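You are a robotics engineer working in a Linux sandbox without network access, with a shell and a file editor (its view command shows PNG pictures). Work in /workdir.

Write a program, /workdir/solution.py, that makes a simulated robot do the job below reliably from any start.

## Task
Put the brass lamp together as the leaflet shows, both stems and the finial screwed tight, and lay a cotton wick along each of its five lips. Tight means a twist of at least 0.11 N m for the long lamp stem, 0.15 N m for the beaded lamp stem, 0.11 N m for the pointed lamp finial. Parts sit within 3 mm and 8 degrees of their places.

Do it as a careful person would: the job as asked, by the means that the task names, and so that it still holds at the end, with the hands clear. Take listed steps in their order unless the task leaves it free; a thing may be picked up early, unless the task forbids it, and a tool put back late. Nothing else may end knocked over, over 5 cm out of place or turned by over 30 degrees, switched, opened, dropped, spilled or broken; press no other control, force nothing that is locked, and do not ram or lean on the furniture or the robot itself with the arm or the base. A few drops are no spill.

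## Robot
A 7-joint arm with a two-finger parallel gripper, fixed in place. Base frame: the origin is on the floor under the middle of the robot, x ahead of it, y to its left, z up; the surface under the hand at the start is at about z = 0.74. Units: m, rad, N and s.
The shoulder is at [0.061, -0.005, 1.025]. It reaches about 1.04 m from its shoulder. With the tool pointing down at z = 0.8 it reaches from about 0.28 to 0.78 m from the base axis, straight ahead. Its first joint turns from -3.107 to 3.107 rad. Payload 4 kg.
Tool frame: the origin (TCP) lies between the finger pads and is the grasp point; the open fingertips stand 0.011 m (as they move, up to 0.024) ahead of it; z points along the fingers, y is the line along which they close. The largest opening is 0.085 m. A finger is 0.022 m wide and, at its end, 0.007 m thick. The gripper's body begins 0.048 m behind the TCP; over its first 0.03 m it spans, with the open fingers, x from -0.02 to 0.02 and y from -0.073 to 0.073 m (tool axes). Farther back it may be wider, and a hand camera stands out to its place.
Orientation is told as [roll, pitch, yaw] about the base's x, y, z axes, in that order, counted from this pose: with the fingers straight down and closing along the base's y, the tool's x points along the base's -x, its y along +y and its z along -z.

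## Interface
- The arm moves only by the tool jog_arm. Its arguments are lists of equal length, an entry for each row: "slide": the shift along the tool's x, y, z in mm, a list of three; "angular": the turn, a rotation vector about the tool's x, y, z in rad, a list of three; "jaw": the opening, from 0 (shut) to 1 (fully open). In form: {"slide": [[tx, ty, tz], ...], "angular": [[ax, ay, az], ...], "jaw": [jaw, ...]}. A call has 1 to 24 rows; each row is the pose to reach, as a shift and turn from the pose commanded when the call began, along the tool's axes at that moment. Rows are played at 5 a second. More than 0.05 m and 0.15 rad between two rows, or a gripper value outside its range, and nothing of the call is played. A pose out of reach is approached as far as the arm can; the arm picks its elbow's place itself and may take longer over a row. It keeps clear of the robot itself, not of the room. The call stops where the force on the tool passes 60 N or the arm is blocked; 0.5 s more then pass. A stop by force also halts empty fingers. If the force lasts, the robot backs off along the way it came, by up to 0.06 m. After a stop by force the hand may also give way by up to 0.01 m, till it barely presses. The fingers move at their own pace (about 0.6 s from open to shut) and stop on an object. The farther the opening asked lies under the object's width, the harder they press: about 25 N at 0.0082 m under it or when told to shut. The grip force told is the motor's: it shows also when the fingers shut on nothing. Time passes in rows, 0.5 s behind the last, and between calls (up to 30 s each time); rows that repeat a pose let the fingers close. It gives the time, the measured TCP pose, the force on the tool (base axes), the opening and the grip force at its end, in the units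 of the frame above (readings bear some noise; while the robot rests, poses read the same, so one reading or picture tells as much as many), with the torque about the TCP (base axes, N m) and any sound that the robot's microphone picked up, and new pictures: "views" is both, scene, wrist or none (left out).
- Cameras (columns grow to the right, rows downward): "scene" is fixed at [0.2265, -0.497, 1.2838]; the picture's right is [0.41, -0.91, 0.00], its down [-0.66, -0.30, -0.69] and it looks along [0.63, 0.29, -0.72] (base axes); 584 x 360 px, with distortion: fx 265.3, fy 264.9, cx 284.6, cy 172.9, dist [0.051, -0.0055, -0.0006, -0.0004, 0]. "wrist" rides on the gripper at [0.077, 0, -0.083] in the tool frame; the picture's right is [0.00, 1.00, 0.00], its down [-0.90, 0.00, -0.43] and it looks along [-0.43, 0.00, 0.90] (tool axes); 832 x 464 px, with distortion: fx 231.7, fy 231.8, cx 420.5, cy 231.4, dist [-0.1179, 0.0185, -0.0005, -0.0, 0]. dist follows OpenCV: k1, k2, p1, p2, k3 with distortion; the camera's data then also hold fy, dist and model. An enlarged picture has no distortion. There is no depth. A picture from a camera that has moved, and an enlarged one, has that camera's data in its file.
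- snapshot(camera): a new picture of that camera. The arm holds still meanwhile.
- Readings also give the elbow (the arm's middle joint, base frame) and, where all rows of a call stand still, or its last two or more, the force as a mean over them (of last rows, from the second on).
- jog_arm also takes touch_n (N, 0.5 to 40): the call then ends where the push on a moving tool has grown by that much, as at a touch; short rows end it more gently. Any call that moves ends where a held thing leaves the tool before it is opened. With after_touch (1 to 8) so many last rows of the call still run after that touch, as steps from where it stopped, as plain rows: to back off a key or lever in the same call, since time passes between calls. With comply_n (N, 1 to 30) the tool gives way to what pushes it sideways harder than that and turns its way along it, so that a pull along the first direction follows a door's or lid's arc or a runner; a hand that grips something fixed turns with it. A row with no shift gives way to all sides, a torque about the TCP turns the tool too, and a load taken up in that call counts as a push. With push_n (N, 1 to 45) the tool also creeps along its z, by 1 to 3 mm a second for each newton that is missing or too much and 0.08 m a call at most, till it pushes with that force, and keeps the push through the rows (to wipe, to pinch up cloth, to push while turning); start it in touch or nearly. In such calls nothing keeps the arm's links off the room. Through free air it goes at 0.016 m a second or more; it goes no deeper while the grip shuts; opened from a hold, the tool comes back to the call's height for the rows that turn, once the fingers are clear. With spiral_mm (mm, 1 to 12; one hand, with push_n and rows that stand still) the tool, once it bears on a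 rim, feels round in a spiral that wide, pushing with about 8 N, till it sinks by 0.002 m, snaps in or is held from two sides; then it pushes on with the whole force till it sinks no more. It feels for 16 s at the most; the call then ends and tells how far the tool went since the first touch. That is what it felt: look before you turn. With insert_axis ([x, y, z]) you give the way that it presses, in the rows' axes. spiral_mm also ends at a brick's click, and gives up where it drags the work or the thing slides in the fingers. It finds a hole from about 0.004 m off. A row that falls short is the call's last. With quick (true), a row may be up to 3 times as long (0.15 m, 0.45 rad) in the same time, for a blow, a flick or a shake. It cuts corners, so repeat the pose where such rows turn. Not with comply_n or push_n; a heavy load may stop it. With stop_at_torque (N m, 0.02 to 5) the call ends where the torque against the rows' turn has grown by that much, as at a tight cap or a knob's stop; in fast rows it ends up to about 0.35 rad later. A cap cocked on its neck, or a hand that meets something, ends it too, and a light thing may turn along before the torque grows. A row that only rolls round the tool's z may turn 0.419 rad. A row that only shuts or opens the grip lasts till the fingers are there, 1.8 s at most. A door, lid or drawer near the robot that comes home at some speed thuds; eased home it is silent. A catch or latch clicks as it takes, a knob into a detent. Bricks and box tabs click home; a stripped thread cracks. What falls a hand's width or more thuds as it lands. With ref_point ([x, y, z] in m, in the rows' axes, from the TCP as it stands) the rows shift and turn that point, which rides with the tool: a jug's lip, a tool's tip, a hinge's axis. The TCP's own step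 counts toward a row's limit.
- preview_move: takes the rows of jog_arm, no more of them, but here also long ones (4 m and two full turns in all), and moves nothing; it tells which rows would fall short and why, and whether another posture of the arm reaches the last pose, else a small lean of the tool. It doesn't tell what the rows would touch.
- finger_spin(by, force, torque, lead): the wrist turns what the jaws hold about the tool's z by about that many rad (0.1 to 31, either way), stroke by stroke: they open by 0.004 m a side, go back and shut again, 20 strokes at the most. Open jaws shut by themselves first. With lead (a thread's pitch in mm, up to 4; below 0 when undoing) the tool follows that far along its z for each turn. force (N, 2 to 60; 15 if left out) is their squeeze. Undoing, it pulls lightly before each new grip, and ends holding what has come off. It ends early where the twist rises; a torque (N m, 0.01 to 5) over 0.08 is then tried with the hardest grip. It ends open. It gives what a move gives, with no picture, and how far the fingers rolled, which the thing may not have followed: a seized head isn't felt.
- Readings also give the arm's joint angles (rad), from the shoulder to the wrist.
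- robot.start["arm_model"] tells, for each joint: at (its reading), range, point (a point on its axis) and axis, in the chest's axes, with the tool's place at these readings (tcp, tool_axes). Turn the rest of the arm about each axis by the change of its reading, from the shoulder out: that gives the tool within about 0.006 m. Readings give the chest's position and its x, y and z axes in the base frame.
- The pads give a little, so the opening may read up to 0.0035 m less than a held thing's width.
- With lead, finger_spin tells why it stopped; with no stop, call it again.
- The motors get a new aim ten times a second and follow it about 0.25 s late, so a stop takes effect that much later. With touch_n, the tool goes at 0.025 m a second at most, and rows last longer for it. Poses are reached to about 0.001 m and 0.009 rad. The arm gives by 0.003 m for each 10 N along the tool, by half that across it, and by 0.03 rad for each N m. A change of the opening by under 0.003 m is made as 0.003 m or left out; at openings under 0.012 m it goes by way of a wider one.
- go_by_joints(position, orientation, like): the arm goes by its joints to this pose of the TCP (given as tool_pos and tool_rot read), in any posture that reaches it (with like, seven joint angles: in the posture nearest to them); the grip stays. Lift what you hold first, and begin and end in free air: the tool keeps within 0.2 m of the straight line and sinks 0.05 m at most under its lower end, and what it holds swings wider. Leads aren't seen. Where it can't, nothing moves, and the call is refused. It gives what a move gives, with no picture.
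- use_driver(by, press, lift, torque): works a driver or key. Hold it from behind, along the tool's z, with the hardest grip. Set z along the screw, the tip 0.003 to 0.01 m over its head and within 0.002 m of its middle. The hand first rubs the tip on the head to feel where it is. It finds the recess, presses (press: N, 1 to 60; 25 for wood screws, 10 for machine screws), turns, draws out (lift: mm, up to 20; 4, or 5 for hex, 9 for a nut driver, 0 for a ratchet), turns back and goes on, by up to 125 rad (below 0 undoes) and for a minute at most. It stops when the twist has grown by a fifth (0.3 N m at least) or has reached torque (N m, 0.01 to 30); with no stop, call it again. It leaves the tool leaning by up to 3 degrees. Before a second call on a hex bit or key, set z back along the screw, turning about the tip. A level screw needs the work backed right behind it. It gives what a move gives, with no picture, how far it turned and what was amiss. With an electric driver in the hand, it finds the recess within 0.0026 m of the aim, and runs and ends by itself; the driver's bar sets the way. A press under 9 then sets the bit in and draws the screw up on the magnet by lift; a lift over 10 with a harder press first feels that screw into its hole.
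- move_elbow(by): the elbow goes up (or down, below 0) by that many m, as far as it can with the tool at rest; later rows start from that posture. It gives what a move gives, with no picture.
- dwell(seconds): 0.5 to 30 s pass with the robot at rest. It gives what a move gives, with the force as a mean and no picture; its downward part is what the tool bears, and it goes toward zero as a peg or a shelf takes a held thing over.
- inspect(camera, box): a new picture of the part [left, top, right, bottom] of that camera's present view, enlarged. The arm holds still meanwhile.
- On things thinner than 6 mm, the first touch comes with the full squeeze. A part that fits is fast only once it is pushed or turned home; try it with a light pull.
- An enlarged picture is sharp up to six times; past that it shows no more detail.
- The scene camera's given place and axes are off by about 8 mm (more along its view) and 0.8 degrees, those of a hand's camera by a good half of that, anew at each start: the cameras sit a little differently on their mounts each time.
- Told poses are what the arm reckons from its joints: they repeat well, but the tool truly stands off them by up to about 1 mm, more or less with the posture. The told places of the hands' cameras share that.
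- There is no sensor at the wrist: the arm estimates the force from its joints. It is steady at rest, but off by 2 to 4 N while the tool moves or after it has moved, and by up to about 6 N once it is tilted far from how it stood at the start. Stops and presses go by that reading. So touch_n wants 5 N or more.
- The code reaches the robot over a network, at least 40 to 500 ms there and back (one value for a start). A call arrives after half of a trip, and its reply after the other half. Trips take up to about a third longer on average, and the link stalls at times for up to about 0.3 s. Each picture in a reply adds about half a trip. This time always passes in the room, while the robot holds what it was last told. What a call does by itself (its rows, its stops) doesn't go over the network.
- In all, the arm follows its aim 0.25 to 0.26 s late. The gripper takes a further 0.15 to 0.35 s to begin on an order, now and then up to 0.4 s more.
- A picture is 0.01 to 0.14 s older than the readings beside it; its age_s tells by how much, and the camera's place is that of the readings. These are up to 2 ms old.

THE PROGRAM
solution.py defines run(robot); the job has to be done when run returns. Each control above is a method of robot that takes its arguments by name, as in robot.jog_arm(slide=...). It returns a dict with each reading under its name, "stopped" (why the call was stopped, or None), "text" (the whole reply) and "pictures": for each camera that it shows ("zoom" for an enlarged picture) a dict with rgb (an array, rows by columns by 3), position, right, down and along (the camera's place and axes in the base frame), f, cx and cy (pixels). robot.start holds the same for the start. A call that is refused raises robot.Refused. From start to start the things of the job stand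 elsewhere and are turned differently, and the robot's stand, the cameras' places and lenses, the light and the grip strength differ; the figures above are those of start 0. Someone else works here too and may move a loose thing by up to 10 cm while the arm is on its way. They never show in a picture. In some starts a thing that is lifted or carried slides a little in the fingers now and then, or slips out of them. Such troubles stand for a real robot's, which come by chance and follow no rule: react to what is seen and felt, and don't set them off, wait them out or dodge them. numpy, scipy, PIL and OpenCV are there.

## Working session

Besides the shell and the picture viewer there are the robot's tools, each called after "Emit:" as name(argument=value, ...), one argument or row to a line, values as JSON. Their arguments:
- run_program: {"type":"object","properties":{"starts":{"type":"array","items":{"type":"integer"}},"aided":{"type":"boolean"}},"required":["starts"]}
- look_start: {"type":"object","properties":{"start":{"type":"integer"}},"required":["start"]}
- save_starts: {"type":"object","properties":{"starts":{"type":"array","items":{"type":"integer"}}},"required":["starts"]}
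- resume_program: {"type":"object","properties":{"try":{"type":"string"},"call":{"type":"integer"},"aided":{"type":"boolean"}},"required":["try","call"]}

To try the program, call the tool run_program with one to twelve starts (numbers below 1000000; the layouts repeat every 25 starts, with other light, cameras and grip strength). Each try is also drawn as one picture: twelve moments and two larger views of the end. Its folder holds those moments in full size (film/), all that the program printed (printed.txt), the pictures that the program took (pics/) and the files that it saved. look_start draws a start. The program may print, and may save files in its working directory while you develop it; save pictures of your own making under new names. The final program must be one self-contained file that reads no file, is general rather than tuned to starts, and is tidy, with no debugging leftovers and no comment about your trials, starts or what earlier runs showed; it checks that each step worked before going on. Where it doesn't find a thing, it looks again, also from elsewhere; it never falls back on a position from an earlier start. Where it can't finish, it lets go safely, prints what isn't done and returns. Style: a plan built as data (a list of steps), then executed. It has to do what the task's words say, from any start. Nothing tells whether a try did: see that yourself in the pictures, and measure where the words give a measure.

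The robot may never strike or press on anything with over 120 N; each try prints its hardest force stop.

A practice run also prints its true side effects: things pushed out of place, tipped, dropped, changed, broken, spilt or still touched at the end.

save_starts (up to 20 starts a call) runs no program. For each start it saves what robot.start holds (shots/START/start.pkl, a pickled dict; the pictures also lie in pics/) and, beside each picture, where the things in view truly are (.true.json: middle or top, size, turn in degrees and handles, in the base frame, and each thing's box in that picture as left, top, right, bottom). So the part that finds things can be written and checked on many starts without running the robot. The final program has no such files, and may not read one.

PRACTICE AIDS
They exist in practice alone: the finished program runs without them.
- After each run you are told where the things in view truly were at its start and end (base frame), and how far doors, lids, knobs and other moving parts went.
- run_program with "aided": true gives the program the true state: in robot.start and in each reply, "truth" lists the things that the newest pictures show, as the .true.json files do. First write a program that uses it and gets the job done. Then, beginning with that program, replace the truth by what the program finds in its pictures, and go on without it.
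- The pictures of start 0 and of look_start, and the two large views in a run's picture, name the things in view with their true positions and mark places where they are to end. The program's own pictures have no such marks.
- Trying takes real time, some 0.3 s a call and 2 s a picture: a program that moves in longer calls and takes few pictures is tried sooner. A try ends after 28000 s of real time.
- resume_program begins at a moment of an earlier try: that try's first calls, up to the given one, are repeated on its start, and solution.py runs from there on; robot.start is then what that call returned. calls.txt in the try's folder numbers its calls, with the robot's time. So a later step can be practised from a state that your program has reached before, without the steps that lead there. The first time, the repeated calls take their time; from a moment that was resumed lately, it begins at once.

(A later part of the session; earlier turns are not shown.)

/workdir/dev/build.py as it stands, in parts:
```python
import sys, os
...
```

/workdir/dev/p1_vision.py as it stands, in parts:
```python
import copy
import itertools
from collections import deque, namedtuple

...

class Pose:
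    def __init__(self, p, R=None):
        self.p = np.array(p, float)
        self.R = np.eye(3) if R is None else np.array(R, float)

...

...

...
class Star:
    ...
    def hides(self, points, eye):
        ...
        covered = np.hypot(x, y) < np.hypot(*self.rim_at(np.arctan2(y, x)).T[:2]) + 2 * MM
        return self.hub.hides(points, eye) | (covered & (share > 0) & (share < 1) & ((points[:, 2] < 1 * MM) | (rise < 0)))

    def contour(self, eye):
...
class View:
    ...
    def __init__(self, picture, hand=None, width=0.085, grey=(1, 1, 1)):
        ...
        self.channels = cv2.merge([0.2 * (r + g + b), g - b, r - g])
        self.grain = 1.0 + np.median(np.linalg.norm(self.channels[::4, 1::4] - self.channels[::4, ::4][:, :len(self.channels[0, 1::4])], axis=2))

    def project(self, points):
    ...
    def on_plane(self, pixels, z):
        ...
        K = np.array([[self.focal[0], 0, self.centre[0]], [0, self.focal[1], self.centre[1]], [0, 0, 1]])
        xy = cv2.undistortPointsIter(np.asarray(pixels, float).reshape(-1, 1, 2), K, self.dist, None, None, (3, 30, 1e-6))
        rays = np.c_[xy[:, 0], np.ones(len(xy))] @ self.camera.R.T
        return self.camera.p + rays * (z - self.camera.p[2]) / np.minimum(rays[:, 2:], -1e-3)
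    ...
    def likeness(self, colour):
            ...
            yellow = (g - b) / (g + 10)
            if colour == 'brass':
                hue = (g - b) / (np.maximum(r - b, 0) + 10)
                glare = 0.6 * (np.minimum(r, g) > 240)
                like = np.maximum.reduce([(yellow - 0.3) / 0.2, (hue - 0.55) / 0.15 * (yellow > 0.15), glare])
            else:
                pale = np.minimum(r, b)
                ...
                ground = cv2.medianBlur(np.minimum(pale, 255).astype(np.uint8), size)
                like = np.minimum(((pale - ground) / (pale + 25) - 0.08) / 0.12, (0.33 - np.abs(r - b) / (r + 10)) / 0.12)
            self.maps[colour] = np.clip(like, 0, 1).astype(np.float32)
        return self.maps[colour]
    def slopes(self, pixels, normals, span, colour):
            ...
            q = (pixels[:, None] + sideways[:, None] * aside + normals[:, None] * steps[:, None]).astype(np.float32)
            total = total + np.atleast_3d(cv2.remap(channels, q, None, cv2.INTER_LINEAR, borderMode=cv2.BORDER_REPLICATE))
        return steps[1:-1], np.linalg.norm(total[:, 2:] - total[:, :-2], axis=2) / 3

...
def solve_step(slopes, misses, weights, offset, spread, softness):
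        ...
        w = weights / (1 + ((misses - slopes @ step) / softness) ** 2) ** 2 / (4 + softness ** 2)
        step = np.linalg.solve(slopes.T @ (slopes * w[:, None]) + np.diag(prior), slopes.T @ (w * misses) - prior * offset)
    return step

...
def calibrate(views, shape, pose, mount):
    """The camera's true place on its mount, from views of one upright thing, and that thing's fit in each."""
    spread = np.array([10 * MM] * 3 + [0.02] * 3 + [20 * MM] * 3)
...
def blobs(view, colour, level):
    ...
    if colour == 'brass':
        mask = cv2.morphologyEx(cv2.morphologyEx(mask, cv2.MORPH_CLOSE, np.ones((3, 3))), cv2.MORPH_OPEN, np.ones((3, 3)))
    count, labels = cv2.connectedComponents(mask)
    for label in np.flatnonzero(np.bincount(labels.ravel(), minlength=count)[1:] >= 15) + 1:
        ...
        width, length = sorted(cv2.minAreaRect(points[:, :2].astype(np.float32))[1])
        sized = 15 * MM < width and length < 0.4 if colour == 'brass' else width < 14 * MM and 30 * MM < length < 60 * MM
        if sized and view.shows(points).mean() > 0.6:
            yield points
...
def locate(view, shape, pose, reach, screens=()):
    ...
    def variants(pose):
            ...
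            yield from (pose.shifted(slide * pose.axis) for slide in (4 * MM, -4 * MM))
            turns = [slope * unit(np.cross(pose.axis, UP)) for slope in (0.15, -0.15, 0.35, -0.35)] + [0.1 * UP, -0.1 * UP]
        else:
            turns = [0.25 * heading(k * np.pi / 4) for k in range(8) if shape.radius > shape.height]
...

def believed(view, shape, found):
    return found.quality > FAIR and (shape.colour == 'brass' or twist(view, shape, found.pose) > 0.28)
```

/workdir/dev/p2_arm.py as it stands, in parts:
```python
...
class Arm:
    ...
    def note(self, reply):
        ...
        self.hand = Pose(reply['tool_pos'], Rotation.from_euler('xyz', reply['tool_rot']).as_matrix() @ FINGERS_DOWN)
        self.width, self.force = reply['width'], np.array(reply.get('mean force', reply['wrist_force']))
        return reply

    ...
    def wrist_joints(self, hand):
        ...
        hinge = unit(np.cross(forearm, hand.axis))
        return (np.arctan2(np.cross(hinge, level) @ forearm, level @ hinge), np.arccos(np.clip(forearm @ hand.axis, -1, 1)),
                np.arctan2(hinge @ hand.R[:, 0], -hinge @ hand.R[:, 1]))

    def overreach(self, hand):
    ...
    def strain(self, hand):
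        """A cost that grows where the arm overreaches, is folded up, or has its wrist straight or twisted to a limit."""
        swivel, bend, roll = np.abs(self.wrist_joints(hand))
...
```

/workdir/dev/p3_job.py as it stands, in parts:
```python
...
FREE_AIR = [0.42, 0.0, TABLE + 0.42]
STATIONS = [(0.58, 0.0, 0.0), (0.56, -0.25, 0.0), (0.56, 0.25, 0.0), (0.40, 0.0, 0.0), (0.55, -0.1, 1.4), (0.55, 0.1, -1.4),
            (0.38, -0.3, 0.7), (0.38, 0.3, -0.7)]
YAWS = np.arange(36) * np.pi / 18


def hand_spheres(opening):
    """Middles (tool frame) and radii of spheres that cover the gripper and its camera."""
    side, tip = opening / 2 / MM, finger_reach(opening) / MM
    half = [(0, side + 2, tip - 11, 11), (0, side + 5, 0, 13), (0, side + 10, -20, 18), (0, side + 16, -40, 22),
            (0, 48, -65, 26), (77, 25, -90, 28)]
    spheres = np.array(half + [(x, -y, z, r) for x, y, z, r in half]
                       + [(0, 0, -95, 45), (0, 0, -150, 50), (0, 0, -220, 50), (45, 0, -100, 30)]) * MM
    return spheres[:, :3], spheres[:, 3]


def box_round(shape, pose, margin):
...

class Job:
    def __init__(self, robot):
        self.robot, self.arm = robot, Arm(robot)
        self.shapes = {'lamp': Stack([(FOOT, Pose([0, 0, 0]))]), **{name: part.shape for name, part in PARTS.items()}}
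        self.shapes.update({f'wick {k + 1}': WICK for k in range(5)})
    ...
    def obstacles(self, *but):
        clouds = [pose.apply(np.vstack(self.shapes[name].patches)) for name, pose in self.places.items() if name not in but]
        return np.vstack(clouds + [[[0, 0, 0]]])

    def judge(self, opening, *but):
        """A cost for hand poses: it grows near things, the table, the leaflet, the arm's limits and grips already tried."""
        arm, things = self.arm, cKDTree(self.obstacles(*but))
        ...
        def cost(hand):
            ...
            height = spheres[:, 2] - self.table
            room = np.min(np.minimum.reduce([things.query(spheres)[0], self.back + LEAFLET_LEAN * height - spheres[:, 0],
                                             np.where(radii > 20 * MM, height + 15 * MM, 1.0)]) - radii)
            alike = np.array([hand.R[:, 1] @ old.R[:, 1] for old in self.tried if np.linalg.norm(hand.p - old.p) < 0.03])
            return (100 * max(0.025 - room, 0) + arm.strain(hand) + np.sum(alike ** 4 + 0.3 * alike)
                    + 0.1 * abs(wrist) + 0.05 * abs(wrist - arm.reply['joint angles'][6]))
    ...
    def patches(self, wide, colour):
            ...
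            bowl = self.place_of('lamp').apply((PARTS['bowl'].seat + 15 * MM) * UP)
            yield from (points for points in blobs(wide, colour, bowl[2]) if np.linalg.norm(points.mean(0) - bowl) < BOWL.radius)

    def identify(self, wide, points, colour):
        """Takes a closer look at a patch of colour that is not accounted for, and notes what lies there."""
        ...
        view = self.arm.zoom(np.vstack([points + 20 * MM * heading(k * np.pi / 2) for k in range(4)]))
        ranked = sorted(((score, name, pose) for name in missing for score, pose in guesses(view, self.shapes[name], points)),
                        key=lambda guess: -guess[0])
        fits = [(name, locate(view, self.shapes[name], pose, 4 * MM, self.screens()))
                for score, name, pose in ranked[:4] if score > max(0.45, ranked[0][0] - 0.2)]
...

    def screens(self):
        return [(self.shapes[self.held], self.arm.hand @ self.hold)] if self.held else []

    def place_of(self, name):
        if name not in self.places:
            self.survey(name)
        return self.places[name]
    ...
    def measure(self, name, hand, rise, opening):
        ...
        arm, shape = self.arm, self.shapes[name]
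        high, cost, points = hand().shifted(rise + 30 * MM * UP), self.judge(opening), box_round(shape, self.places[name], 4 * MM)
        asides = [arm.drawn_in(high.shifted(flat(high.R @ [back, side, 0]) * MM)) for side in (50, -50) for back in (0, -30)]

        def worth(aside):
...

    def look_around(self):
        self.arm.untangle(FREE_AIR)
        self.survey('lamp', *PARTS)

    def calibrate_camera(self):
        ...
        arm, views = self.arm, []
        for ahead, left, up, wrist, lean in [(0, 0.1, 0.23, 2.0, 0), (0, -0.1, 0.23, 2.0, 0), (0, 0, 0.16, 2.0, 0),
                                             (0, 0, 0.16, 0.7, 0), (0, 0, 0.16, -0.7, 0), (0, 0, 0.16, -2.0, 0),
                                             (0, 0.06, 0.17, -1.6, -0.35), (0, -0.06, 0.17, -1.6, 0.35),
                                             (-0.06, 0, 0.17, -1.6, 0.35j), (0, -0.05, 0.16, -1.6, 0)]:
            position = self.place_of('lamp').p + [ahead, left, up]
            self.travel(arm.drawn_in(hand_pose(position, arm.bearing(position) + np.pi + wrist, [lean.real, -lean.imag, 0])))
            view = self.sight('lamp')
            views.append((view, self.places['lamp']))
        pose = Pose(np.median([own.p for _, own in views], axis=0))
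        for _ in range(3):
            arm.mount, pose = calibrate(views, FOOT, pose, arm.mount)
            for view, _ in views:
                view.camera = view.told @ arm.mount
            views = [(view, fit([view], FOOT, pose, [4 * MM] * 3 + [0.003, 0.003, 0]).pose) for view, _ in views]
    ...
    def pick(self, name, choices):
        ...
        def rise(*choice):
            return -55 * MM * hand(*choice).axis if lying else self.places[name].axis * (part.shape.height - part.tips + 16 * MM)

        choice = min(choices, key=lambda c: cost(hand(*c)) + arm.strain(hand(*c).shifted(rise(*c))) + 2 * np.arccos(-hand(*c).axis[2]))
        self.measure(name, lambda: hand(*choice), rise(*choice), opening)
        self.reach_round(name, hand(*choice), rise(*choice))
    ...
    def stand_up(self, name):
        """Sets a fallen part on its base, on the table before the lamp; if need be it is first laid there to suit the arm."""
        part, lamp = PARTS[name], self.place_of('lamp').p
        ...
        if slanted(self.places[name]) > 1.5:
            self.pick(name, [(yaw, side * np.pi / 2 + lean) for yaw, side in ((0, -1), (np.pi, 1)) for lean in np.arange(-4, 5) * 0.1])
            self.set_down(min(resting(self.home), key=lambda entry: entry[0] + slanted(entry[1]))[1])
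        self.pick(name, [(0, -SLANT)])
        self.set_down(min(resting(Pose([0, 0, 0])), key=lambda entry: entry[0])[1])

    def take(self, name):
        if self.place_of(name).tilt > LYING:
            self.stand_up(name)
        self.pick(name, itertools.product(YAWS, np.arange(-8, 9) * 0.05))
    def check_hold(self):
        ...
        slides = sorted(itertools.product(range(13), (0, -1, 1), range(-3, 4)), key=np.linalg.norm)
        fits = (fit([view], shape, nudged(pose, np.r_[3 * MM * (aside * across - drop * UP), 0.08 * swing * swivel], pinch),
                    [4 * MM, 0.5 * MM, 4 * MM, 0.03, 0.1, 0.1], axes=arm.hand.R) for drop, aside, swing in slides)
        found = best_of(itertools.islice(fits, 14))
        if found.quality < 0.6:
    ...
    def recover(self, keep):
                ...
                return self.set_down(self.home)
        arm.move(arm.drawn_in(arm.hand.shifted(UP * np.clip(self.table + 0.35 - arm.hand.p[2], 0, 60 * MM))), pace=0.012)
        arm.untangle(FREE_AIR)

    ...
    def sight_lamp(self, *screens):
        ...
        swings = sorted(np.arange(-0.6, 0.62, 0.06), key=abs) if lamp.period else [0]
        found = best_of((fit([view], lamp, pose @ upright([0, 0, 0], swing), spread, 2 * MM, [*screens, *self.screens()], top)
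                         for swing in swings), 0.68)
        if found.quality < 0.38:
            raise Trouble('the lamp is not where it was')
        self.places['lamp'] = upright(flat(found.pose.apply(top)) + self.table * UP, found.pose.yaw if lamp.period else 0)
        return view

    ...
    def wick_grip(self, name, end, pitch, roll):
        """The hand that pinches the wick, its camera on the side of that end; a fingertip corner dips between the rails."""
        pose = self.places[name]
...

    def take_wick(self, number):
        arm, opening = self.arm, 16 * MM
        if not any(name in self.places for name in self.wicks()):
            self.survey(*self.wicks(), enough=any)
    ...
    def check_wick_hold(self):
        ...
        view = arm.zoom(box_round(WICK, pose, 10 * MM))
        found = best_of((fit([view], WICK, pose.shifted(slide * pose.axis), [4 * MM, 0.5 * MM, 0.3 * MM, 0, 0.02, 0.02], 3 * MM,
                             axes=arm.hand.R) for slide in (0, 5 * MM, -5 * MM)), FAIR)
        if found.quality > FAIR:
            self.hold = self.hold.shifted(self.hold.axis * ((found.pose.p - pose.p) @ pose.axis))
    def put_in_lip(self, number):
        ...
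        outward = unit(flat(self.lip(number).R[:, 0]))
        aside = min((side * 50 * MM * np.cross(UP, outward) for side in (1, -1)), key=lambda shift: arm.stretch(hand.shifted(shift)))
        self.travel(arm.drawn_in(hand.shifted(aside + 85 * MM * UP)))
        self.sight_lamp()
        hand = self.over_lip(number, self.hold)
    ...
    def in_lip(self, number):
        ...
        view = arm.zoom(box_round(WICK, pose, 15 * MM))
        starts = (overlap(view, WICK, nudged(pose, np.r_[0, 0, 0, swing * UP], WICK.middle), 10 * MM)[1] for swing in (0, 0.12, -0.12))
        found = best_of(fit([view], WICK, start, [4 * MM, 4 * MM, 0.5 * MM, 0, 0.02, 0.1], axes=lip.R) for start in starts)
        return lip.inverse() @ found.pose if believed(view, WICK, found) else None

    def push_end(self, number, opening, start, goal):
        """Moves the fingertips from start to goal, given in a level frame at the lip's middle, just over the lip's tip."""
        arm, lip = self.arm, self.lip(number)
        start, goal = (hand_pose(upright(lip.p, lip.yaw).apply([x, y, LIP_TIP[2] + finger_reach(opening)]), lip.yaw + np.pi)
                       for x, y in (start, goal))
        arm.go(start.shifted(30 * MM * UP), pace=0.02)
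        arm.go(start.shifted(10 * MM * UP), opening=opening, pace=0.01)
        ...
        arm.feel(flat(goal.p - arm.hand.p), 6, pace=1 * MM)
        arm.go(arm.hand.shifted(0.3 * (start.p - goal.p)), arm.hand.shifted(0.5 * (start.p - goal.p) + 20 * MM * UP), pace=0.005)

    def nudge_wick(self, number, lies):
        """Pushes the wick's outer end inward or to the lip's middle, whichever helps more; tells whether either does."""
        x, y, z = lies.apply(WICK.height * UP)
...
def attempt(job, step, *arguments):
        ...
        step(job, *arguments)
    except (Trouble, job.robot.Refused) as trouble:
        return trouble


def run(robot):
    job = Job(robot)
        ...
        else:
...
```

```bash
cd /workdir; cat > /tmp/tidy.py <<'E'
def edit(path, pairs):
    s=open(path).read()
    for a,b in pairs:
        assert s.count(a)==1,(path,s.count(a),a)
        s=s.replace(a,b)
    open(path,'w').write(s)

edit('dev/p1_vision.py',[
('import copy\nimport itertools\n','''"""Assembles the brass lamp and lays a cotton wick along each of its five lips.

Things are found and measured by fitting their shapes to the hand camera's pictures. The job is the list PLAN at
the end of the file: each step checks its outcome, and one that fails is begun anew from a fresh look.
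"""
import copy
import itertools
'''),
("""        return self.hub.hides(points, eye) | (covered & (share > 0) & (share < 1) & ((points[:, 2] < 1 * MM) | (rise < 0)))
""","""        covered &= (share > 0) & (share < 1) & ((points[:, 2] < 1 * MM) | (rise < 0))
        return self.hub.hides(points, eye) | covered
"""),
("""        self.grain = 1.0 + np.median(np.linalg.norm(self.channels[::4, 1::4] - self.channels[::4, ::4][:, :len(self.channels[0, 1::4])], axis=2))
""","""        self.grain = 1.0 + np.median(np.linalg.norm(np.diff(self.channels[::4], axis=1)[:, ::4], axis=2))
"""),
("""        xy = cv2.undistortPointsIter(np.asarray(pixels, float).reshape(-1, 1, 2), K, self.dist, None, None, (3, 30, 1e-6))
""","""        pixels = np.asarray(pixels, float).reshape(-1, 1, 2)
        xy = cv2.undistortPointsIter(pixels, K, self.dist, None, None, (3, 30, 1e-6))
"""),
("""                like = np.minimum(((pale - ground) / (pale + 25) - 0.08) / 0.12, (0.33 - np.abs(r - b) / (r + 10)) / 0.12)
""","""                like = np.minimum((pale - ground) / (pale + 25) - 0.08, 0.33 - np.abs(r - b) / (r + 10)) / 0.12
"""),
("""            total = total + np.atleast_3d(cv2.remap(channels, q, None, cv2.INTER_LINEAR, borderMode=cv2.BORDER_REPLICATE))
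""","""            samples = cv2.remap(channels, q, None, cv2.INTER_LINEAR, borderMode=cv2.BORDER_REPLICATE)
            total = total + np.atleast_3d(samples)
"""),
("""        step = np.linalg.solve(slopes.T @ (slopes * w[:, None]) + np.diag(prior), slopes.T @ (w * misses) - prior * offset)
""","""        stiffness = slopes.T @ (slopes * w[:, None]) + np.diag(prior)
        step = np.linalg.solve(stiffness, slopes.T @ (w * misses) - prior * offset)
"""),
("""        mask = cv2.morphologyEx(cv2.morphologyEx(mask, cv2.MORPH_CLOSE, np.ones((3, 3))), cv2.MORPH_OPEN, np.ones((3, 3)))
""","""        for operation in (cv2.MORPH_CLOSE, cv2.MORPH_OPEN):
            mask = cv2.morphologyEx(mask, operation, np.ones((3, 3)))
"""),
("""        sized = 15 * MM < width and length < 0.4 if colour == 'brass' else width < 14 * MM and 30 * MM < length < 60 * MM
""","""        if colour == 'brass':
            sized = width > 15 * MM and length < 0.4
        else:
            sized = width < 14 * MM and 30 * MM < length < 60 * MM
"""),
("""            turns = [slope * unit(np.cross(pose.axis, UP)) for slope in (0.15, -0.15, 0.35, -0.35)] + [0.1 * UP, -0.1 * UP]
""","""            across = unit(np.cross(pose.axis, UP))
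            turns = [slope * across for slope in (0.15, -0.15, 0.35, -0.35)] + [0.1 * UP, -0.1 * UP]
"""),
('''    """The camera's true place on its mount, from views of one upright thing, and that thing's fit in each."""''',
 '''    """The camera's true place on its mount and the pose of an upright thing, from (view, pose) sightings of it."""'''),
('''def believed(view, shape, found):
''','''def believed(view, shape, found):
    """Whether the fit is good enough to be the thing; a wick also has to show its strands."""
'''),
('''class Pose:
''','''class Pose:
    """A frame: its origin p and the matrix R whose columns are its axes."""

'''),
])

edit('dev/p2_arm.py',[
("""        self.width, self.force = reply['width'], np.array(reply.get('mean force', reply['wrist_force']))
""","""        self.width = reply['width']
"""),
("""        return (np.arctan2(np.cross(hinge, level) @ forearm, level @ hinge), np.arccos(np.clip(forearm @ hand.axis, -1, 1)),
""","""        return (np.arctan2(np.cross(hinge, level) @ forearm, level @ hinge),
                np.arccos(np.clip(forearm @ hand.axis, -1, 1)),
"""),
('''"""A cost that grows where the arm overreaches, is folded up, or has its wrist straight or twisted to a limit."""''',
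 '''"""A cost that grows where the arm overreaches, is folded up, or has its wrist straight or near a limit."""'''),
])

edit('dev/p3_job.py',[
("""STATIONS = [(0.58, 0.0, 0.0), (0.56, -0.25, 0.0), (0.56, 0.25, 0.0), (0.40, 0.0, 0.0), (0.55, -0.1, 1.4), (0.55, 0.1, -1.4),
            (0.38, -0.3, 0.7), (0.38, 0.3, -0.7)]
YAWS = np.arange(36) * np.pi / 18
""","""YAWS = np.arange(36) * np.pi / 18

# Where the hand looks over the table from: x, y and the turn of the wrist.
STATIONS = [(0.58, 0.0, 0.0), (0.56, -0.25, 0.0), (0.56, 0.25, 0.0), (0.40, 0.0, 0.0),
            (0.55, -0.1, 1.4), (0.55, 0.1, -1.4), (0.38, -0.3, 0.7), (0.38, 0.3, -0.7)]

# Where it looks at the foot from to calibrate its camera: offset from the foot, turn of the wrist and lean.
PLUMB = (0.0, 0.0, 0.0)
CALIBRATION_LOOKS = [((0, 0.1, 0.23), 2.0, PLUMB), ((0, -0.1, 0.23), 2.0, PLUMB), ((0, 0, 0.16), 2.0, PLUMB),
                     ((0, 0, 0.16), 0.7, PLUMB), ((0, 0, 0.16), -0.7, PLUMB), ((0, 0, 0.16), -2.0, PLUMB),
                     ((0, 0.06, 0.17), -1.6, (-0.35, 0, 0)), ((0, -0.06, 0.17), -1.6, (0.35, 0, 0)),
                     ((-0.06, 0, 0.17), -1.6, (0, -0.35, 0)), ((0, -0.05, 0.16), -1.6, PLUMB)]
"""),
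("""        for ahead, left, up, wrist, lean in [(0, 0.1, 0.23, 2.0, 0), (0, -0.1, 0.23, 2.0, 0), (0, 0, 0.16, 2.0, 0),
                                             (0, 0, 0.16, 0.7, 0), (0, 0, 0.16, -0.7, 0), (0, 0, 0.16, -2.0, 0),
                                             (0, 0.06, 0.17, -1.6, -0.35), (0, -0.06, 0.17, -1.6, 0.35),
                                             (-0.06, 0, 0.17, -1.6, 0.35j), (0, -0.05, 0.16, -1.6, 0)]:
            position = self.place_of('lamp').p + [ahead, left, up]
            self.travel(arm.drawn_in(hand_pose(position, arm.bearing(position) + np.pi + wrist, [lean.real, -lean.imag, 0])))
""","""        for offset, wrist, lean in CALIBRATION_LOOKS:
            position = self.place_of('lamp').p + offset
            self.travel(arm.drawn_in(hand_pose(position, arm.bearing(position) + np.pi + wrist, lean)))
"""),
('''class Job:
''','''class Job:
    """The steps of the job, with what is known: where things are, what the hand holds and how it holds it."""

'''),
("""        clouds = [pose.apply(np.vstack(self.shapes[name].patches)) for name, pose in self.places.items() if name not in but]
""",'''        """Points on all the things whose places are known, but for those named."""
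        clouds = [pose.apply(np.vstack(self.shapes[name].patches))
                  for name, pose in self.places.items() if name not in but]
'''),
('''"""A cost for hand poses: it grows near things, the table, the leaflet, the arm's limits and grips already tried."""''',
 '''"""A cost for hand poses: it grows near things, the table, the leaflet, the arm's limits and earlier grips."""'''),
("""            room = np.min(np.minimum.reduce([things.query(spheres)[0], self.back + LEAFLET_LEAN * height - spheres[:, 0],
                                             np.where(radii > 20 * MM, height + 15 * MM, 1.0)]) - radii)
            alike = np.array([hand.R[:, 1] @ old.R[:, 1] for old in self.tried if np.linalg.norm(hand.p - old.p) < 0.03])
""","""            to_leaflet = self.back + LEAFLET_LEAN * height - spheres[:, 0]
            to_table = np.where(radii > 20 * MM, height + 15 * MM, 1.0)
            room = np.min(np.minimum.reduce([things.query(spheres)[0], to_leaflet, to_table]) - radii)
            alike = np.array([hand.R[:, 1] @ old.R[:, 1]
                              for old in self.tried if np.linalg.norm(hand.p - old.p) < 0.03])
"""),
("""            yield from (points for points in blobs(wide, colour, bowl[2]) if np.linalg.norm(points.mean(0) - bowl) < BOWL.radius)
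""","""            yield from (points for points in blobs(wide, colour, bowl[2])
                        if np.linalg.norm(points.mean(0) - bowl) < BOWL.radius)
"""),
("""        ranked = sorted(((score, name, pose) for name in missing for score, pose in guesses(view, self.shapes[name], points)),
                        key=lambda guess: -guess[0])
""","""        ranked = [(score, name, pose) for name in missing for score, pose in guesses(view, self.shapes[name], points)]
        ranked.sort(key=lambda guess: -guess[0])
"""),
("""        high, cost, points = hand().shifted(rise + 30 * MM * UP), self.judge(opening), box_round(shape, self.places[name], 4 * MM)
        asides = [arm.drawn_in(high.shifted(flat(high.R @ [back, side, 0]) * MM)) for side in (50, -50) for back in (0, -30)]
""","""        high, cost = hand().shifted(rise + 30 * MM * UP), self.judge(opening)
        points = box_round(shape, self.places[name], 4 * MM)
        asides = [arm.drawn_in(high.shifted(flat(high.R @ [back, side, 0]) * MM))
                  for side in (50, -50) for back in (0, -30)]
"""),
("""            return -55 * MM * hand(*choice).axis if lying else self.places[name].axis * (part.shape.height - part.tips + 16 * MM)

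        choice = min(choices, key=lambda c: cost(hand(*c)) + arm.strain(hand(*c).shifted(rise(*c))) + 2 * np.arccos(-hand(*c).axis[2]))
""","""            if lying:
                return -55 * MM * hand(*choice).axis
            return self.places[name].axis * (part.shape.height - part.tips + 16 * MM)

        def trouble(choice):
            pose = hand(*choice)
            return cost(pose) + arm.strain(pose.shifted(rise(*choice))) + 2 * np.arccos(-pose.axis[2])

        choice = min(choices, key=trouble)
""".replace('trouble','awkwardness')),
('''"""Sets a fallen part on its base, on the table before the lamp; if need be it is first laid there to suit the arm."""''',
 '''"""Sets a fallen part on its base before the lamp; if need be it is first laid there to suit the arm."""'''),
("""            self.pick(name, [(yaw, side * np.pi / 2 + lean) for yaw, side in ((0, -1), (np.pi, 1)) for lean in np.arange(-4, 5) * 0.1])
""","""            self.pick(name, [(yaw, side * np.pi / 2 + lean)
                             for yaw, side in ((0, -1), (np.pi, 1)) for lean in np.arange(-4, 5) * 0.1])
"""),
("""        fits = (fit([view], shape, nudged(pose, np.r_[3 * MM * (aside * across - drop * UP), 0.08 * swing * swivel], pinch),
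                    [4 * MM, 0.5 * MM, 4 * MM, 0.03, 0.1, 0.1], axes=arm.hand.R) for drop, aside, swing in slides)
""","""        starts = (nudged(pose, np.r_[3 * MM * (aside * across - drop * UP), 0.08 * swing * swivel], pinch)
                  for drop, aside, swing in slides)
        spread = [4 * MM, 0.5 * MM, 4 * MM, 0.03, 0.1, 0.1]
        fits = (fit([view], shape, start, spread, axes=arm.hand.R) for start in starts)
"""),
("""        arm.move(arm.drawn_in(arm.hand.shifted(UP * np.clip(self.table + 0.35 - arm.hand.p[2], 0, 60 * MM))), pace=0.012)
""","""        rise = np.clip(self.table + 0.35 - arm.hand.p[2], 0, 60 * MM)
        arm.move(arm.drawn_in(arm.hand.shifted(rise * UP)), pace=0.012)
"""),
("""        found = best_of((fit([view], lamp, pose @ upright([0, 0, 0], swing), spread, 2 * MM, [*screens, *self.screens()], top)
                         for swing in swings), 0.68)
""","""        starts = (pose @ upright([0, 0, 0], swing) for swing in swings)
        screens = [*screens, *self.screens()]
        found = best_of((fit([view], lamp, start, spread, 2 * MM, screens, top) for start in starts), 0.68)
"""),
("""        self.places['lamp'] = upright(flat(found.pose.apply(top)) + self.table * UP, found.pose.yaw if lamp.period else 0)
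""","""        base = flat(found.pose.apply(top)) + self.table * UP
        self.places['lamp'] = upright(base, found.pose.yaw if lamp.period else 0)
"""),
('''"""The hand that pinches the wick, its camera on the side of that end; a fingertip corner dips between the rails."""''',
 '''"""The hand that pinches the wick, its camera toward that end; a fingertip corner dips between the rails."""'''),
("""        found = best_of((fit([view], WICK, pose.shifted(slide * pose.axis), [4 * MM, 0.5 * MM, 0.3 * MM, 0, 0.02, 0.02], 3 * MM,
                             axes=arm.hand.R) for slide in (0, 5 * MM, -5 * MM)), FAIR)
""","""        starts = (pose.shifted(slide * pose.axis) for slide in (0, 5 * MM, -5 * MM))
        spread = [4 * MM, 0.5 * MM, 0.3 * MM, 0, 0.02, 0.02]
        found = best_of((fit([view], WICK, start, spread, 3 * MM, axes=arm.hand.R) for start in starts), FAIR)
"""),
("""        aside = min((side * 50 * MM * np.cross(UP, outward) for side in (1, -1)), key=lambda shift: arm.stretch(hand.shifted(shift)))
""","""        aside = min((side * 50 * MM * np.cross(UP, outward) for side in (1, -1)),
                    key=lambda shift: arm.stretch(hand.shifted(shift)))
"""),
("""        starts = (overlap(view, WICK, nudged(pose, np.r_[0, 0, 0, swing * UP], WICK.middle), 10 * MM)[1] for swing in (0, 0.12, -0.12))
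        found = best_of(fit([view], WICK, start, [4 * MM, 4 * MM, 0.5 * MM, 0, 0.02, 0.1], axes=lip.R) for start in starts)
""","""        starts = (overlap(view, WICK, nudged(pose, np.r_[0, 0, 0, swing * UP], WICK.middle), 10 * MM)[1]
                  for swing in (0, 0.12, -0.12))
        spread = [4 * MM, 4 * MM, 0.5 * MM, 0, 0.02, 0.1]
        found = best_of(fit([view], WICK, start, spread, axes=lip.R) for start in starts)
"""),
('''"""Moves the fingertips from start to goal, given in a level frame at the lip's middle, just over the lip's tip."""''',
 '''"""Moves the fingertips just over the lip's tip from start to goal, given in a level frame at its middle."""'''),
("""        start, goal = (hand_pose(upright(lip.p, lip.yaw).apply([x, y, LIP_TIP[2] + finger_reach(opening)]), lip.yaw + np.pi)
                       for x, y in (start, goal))
""","""        frame, height = upright(lip.p, lip.yaw), LIP_TIP[2] + finger_reach(opening)
        start, goal = (hand_pose(frame.apply([x, y, height]), lip.yaw + np.pi) for x, y in (start, goal))
"""),
("""        arm.go(arm.hand.shifted(0.3 * (start.p - goal.p)), arm.hand.shifted(0.5 * (start.p - goal.p) + 20 * MM * UP), pace=0.005)
""","""        back = start.p - goal.p
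        arm.go(arm.hand.shifted(0.3 * back), arm.hand.shifted(0.5 * back + 20 * MM * UP), pace=0.005)
"""),
('''"""Pushes the wick's outer end inward or to the lip's middle, whichever helps more; tells whether either does."""''',
 '''"""Pushes the wick's outer end inward or to the lip's middle, whichever helps more; tells whether it did."""'''),
('''    def take_wick(self, number):
''','''    def take_wick(self, number):
        """Takes a loose wick, with the grip that best suits the lip it is meant for."""
'''),
('''    def take(self, name):
''','''    def take(self, name):
        """Finds the part and takes it from above; one that has fallen over is stood up first."""
'''),
('''    def screens(self):
''','''    def screens(self):
        """The held thing, as a screen before the camera."""
'''),
('''    def place_of(self, name):
''','''    def place_of(self, name):
        """The thing's pose; if that is not known, it is looked for."""
'''),
('''    def look_around(self):
''','''    def look_around(self):
        """Finds the foot and the six parts that go on it."""
'''),
('''def run(robot):
''','''def run(robot):
    """Works through the plan, and backs off to try again where a step fails."""
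'''),
("""            any(attempt(job, Job.recover, left % 2) is None for _ in range(3))
""","""            for _ in range(3):
                if attempt(job, Job.recover, left % 2 == 1) is None:
                    break
"""),
("""    except (Trouble, job.robot.Refused) as trouble:
        return trouble
""","""    except (Trouble, job.robot.Refused, LookupError, ValueError, cv2.error) as trouble:
        return trouble
    return None
"""),
])
E
python3 /tmp/tidy.py && python3 dev/build.py && awk 'length>120 {print FILENAME":"FNR":"$0}' solution.py; wc -l solution.py; tail -42 solution.py
```

```text
1470 solution.py
            raise Trouble(f'{off} of the wicks lie off their places')


PLAN = [
    ('find the parts', Job.look_around, ()),
    ('calibrate the camera', Job.calibrate_camera, ()),
    ('screw the long stem onto the foot', Job.fit_part, ('long stem', 0.11)),
    ('slide the ring on', Job.fit_part, ('ring',)),
    ('screw the beaded stem on', Job.fit_part, ('beaded stem', 0.15)),
    ('slide the dish on', Job.fit_part, ('dish',)),
    ('slide the bowl on', Job.fit_part, ('bowl',)),
    ('screw the finial on', Job.fit_part, ('finial', 0.11)),
    *((f'lay a wick along lip {k + 1}', Job.lay_wick, (lip,)) for k, lip in enumerate((2, 3, 1, 4, 0))),
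    ('see that every wick lies in its place', Job.look_over, ()),
]
ATTEMPTS = 10


def attempt(job, step, *arguments):
    """Runs the step; gives what went wrong, or None."""
    try:
        step(job, *arguments)
    except (Trouble, job.robot.Refused, LookupError, ValueError, cv2.error) as trouble:
        return trouble
    return None


def run(robot):
    """Works through the plan, and backs off to try again where a step fails."""
    job = Job(robot)
    for k, (text, step, arguments) in enumerate(PLAN):
        for left in reversed(range(ATTEMPTS)):
            trouble = attempt(job, step, *arguments)
            if trouble is None:
                break
            print(f'{text}: {trouble}')
            for _ in range(3):
                if attempt(job, Job.recover, left % 2 == 1) is None:
                    break
        else:
            print('Not done: ' + '; '.join(text for text, _, _ in PLAN[k:]))
            return
```

Emit:
run_program(
  starts=[81,82],
)

```text
start 81: the program ran to its end; ended at 1078 s after 411 calls; force stops 0; side effects: none; picture: runs/050_start81/film.png
truly, at the start (base frame, m): lamp foot middle [0.59, -0.109, 0.765], turned -11.0 degrees; lamp ring middle [0.586, 0.163, 0.752], turned 91.0 degrees; round drip dish middle [0.547, -0.274, 0.757], turned -38.0 degrees; star oil bowl middle [0.728, -0.306, 0.761], turned -172.0 degrees; cotton wick middle [0.557, -0.404, 0.76], turned -92.0 degrees; cotton wick middle [0.603, -0.405, 0.76], turned -92.0 degrees; cotton wick middle [0.649, -0.406, 0.76], turned -92.0 degrees; long lamp stem middle [0.707, 0.054, 0.79], turned 91.0 degrees; beaded lamp stem middle [0.706, 0.164, 0.798], turned 91.0 degrees; pointed lamp finial middle [0.587, 0.053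, 0.777], turned 91.0 degrees
truly, at the end (base frame, m): lamp foot middle [0.59, -0.109, 0.765], turned -11.0 degrees; lamp ring middle [0.591, -0.109, 0.858], turned 31.0 degrees; round drip dish middle [0.59, -0.109, 0.931], turned -18.0 degrees; star oil bowl middle [0.591, -0.114, 0.953], turned -174.0 degrees; cotton wick middle [0.63, -0.117, 0.952], turned -12.0 degrees; cotton wick middle [0.596, -0.149, 0.952], turned -85.0 degrees; cotton wick middle [0.611, -0.076, 0.952], turned -120.0 degrees; cotton wick middle [0.564, -0.08, 0.952], turned -47.0 degrees; cotton wick middle [0.555, -0.125, 0.952], turned 23.0 degrees; long lamp stem middle [0.59, -0.109, 0.828], turned 86.0 degrees; beaded lamp stem middle [0.59, -0.109, 0.92], turned 45.0 degrees; pointed lamp finial middle [0.59, -0.109, 0.999], turned -139.0 degrees

start 82: the program ran to its end; ended at 1446 s after 516 calls; force stops 0; side effects: none; picture: runs/050_start82/film.png
truly, at the start (base frame, m): lamp foot middle [0.591, 0.101, 0.765], turned -84.0 degrees; lamp ring middle [0.52, 0.36, 0.752], turned 100.0 degrees; round drip dish middle [0.526, -0.091, 0.757], turned 73.0 degrees; star oil bowl middle [0.665, -0.075, 0.761], turned -90.0 degrees; cotton wick middle [0.513, -0.203, 0.76], turned -90.0 degrees; cotton wick middle [0.559, -0.203, 0.76], turned -90.0 degrees; cotton wick middle [0.605, -0.203, 0.76], turned -90.0 degrees; cotton wick middle [0.651, -0.203, 0.76], turned -90.0 degrees; cotton wick middle [0.697, -0.203, 0.76], turned -90.0 degrees; long lamp stem middle [0.658, 0.273, 0.79], turned 100.0 degrees; beaded lamp stem middle [0.638, 0.381, 0.798], turned 100.0 degrees; pointed lamp finial middle [0.54, 0.251, 0.777], turned 100.0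 degrees; lamp stem tray middle [0.589, 0.316, 0.746], turned -80.0 degrees
truly, at the end (base frame, m): lamp foot middle [0.592, 0.101, 0.765], turned -88.0 degrees; lamp ring middle [0.592, 0.101, 0.858], turned -63.0 degrees; round drip dish middle [0.591, 0.101, 0.931], turned 94.0 degrees; star oil bowl middle [0.592, 0.106, 0.953], turned -5.0 degrees; cotton wick middle [0.611, 0.067, 0.952], turned -59.0 degrees; cotton wick middle [0.597, 0.141, 0.952], turned 84.0 degrees; cotton wick middle [0.567, 0.072, 0.952], turned 49.0 degrees; cotton wick middle [0.555, 0.115, 0.952], turned 157.0 degrees; cotton wick middle [0.63, 0.109, 0.952], turned -170.0 degrees; long lamp stem middle [0.592, 0.101, 0.828], turned 53.0 degrees; beaded lamp stem middle [0.592, 0.101, 0.92], turned 63.0 degrees; pointed lamp finial middle [0.592, 0.101, 0.999], turned -30.0 degrees
screw the long stem onto the foot: stopped in row 4: the held thing left the tool; the commanded pose is now the measured one
slide the ring on: stopped in row 3: the held thing left the tool; the commanded pose is now the measured one
slide the ring on: stopped in row 4: the held thing left the tool; the commanded pose is now the measured one
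screw the finial on: the finial has slid in the fingers
lay a wick along lip 5: stopped in row 6: the held thing left the tool; the commanded pose is now the measured one
```

```bash
cd /workdir; ls runs/050_start82 | head -20; ls runs/050_start82/film runs/050_start82/pics | head -30; cat runs/050_start82/printed.txt; grep -i -E "spin" runs/050_start82/calls.txt | cut -c1-260
```

```text
calls.txt
film
film.png
pics
printed.txt
solution.py
runs/050_start82/film:
00_0s.png
01_41s.png
02_79s.png
03_103s.png
04_148s.png
05_284s.png
06_393s.png
07_615s.png
08_844s.png
09_1058s.png
10_1240s.png
11_1446s.png

runs/050_start82/pics:
000_scene.json
000_scene.png
000_wrist.json
000_wrist.png
004_wrist.json
004_wrist.png
005_zoom.json
005_zoom.png
006_zoom.json
006_zoom.png
007_zoom.json
007_zoom.png
008_zoom.json
008_zoom.png
010_zoom.json
screw the long stem onto the foot: stopped in row 4: the held thing left the tool; the commanded pose is now the measured one
slide the ring on: stopped in row 3: the held thing left the tool; the commanded pose is now the measured one
slide the ring on: stopped in row 4: the held thing left the tool; the commanded pose is now the measured one
screw the finial on: the finial has slid in the fingers
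lay a wick along lip 5: stopped in row 6: the held thing left the tool; the commanded pose is now the measured one
84 241.0 s finger_spin
85 268.1 s finger_spin
206 579.5 s finger_spin
207 615.4 s finger_spin
321 927.5 s finger_spin
322 1000.3 s finger_spin
323 1036.3 s finger_spin
```

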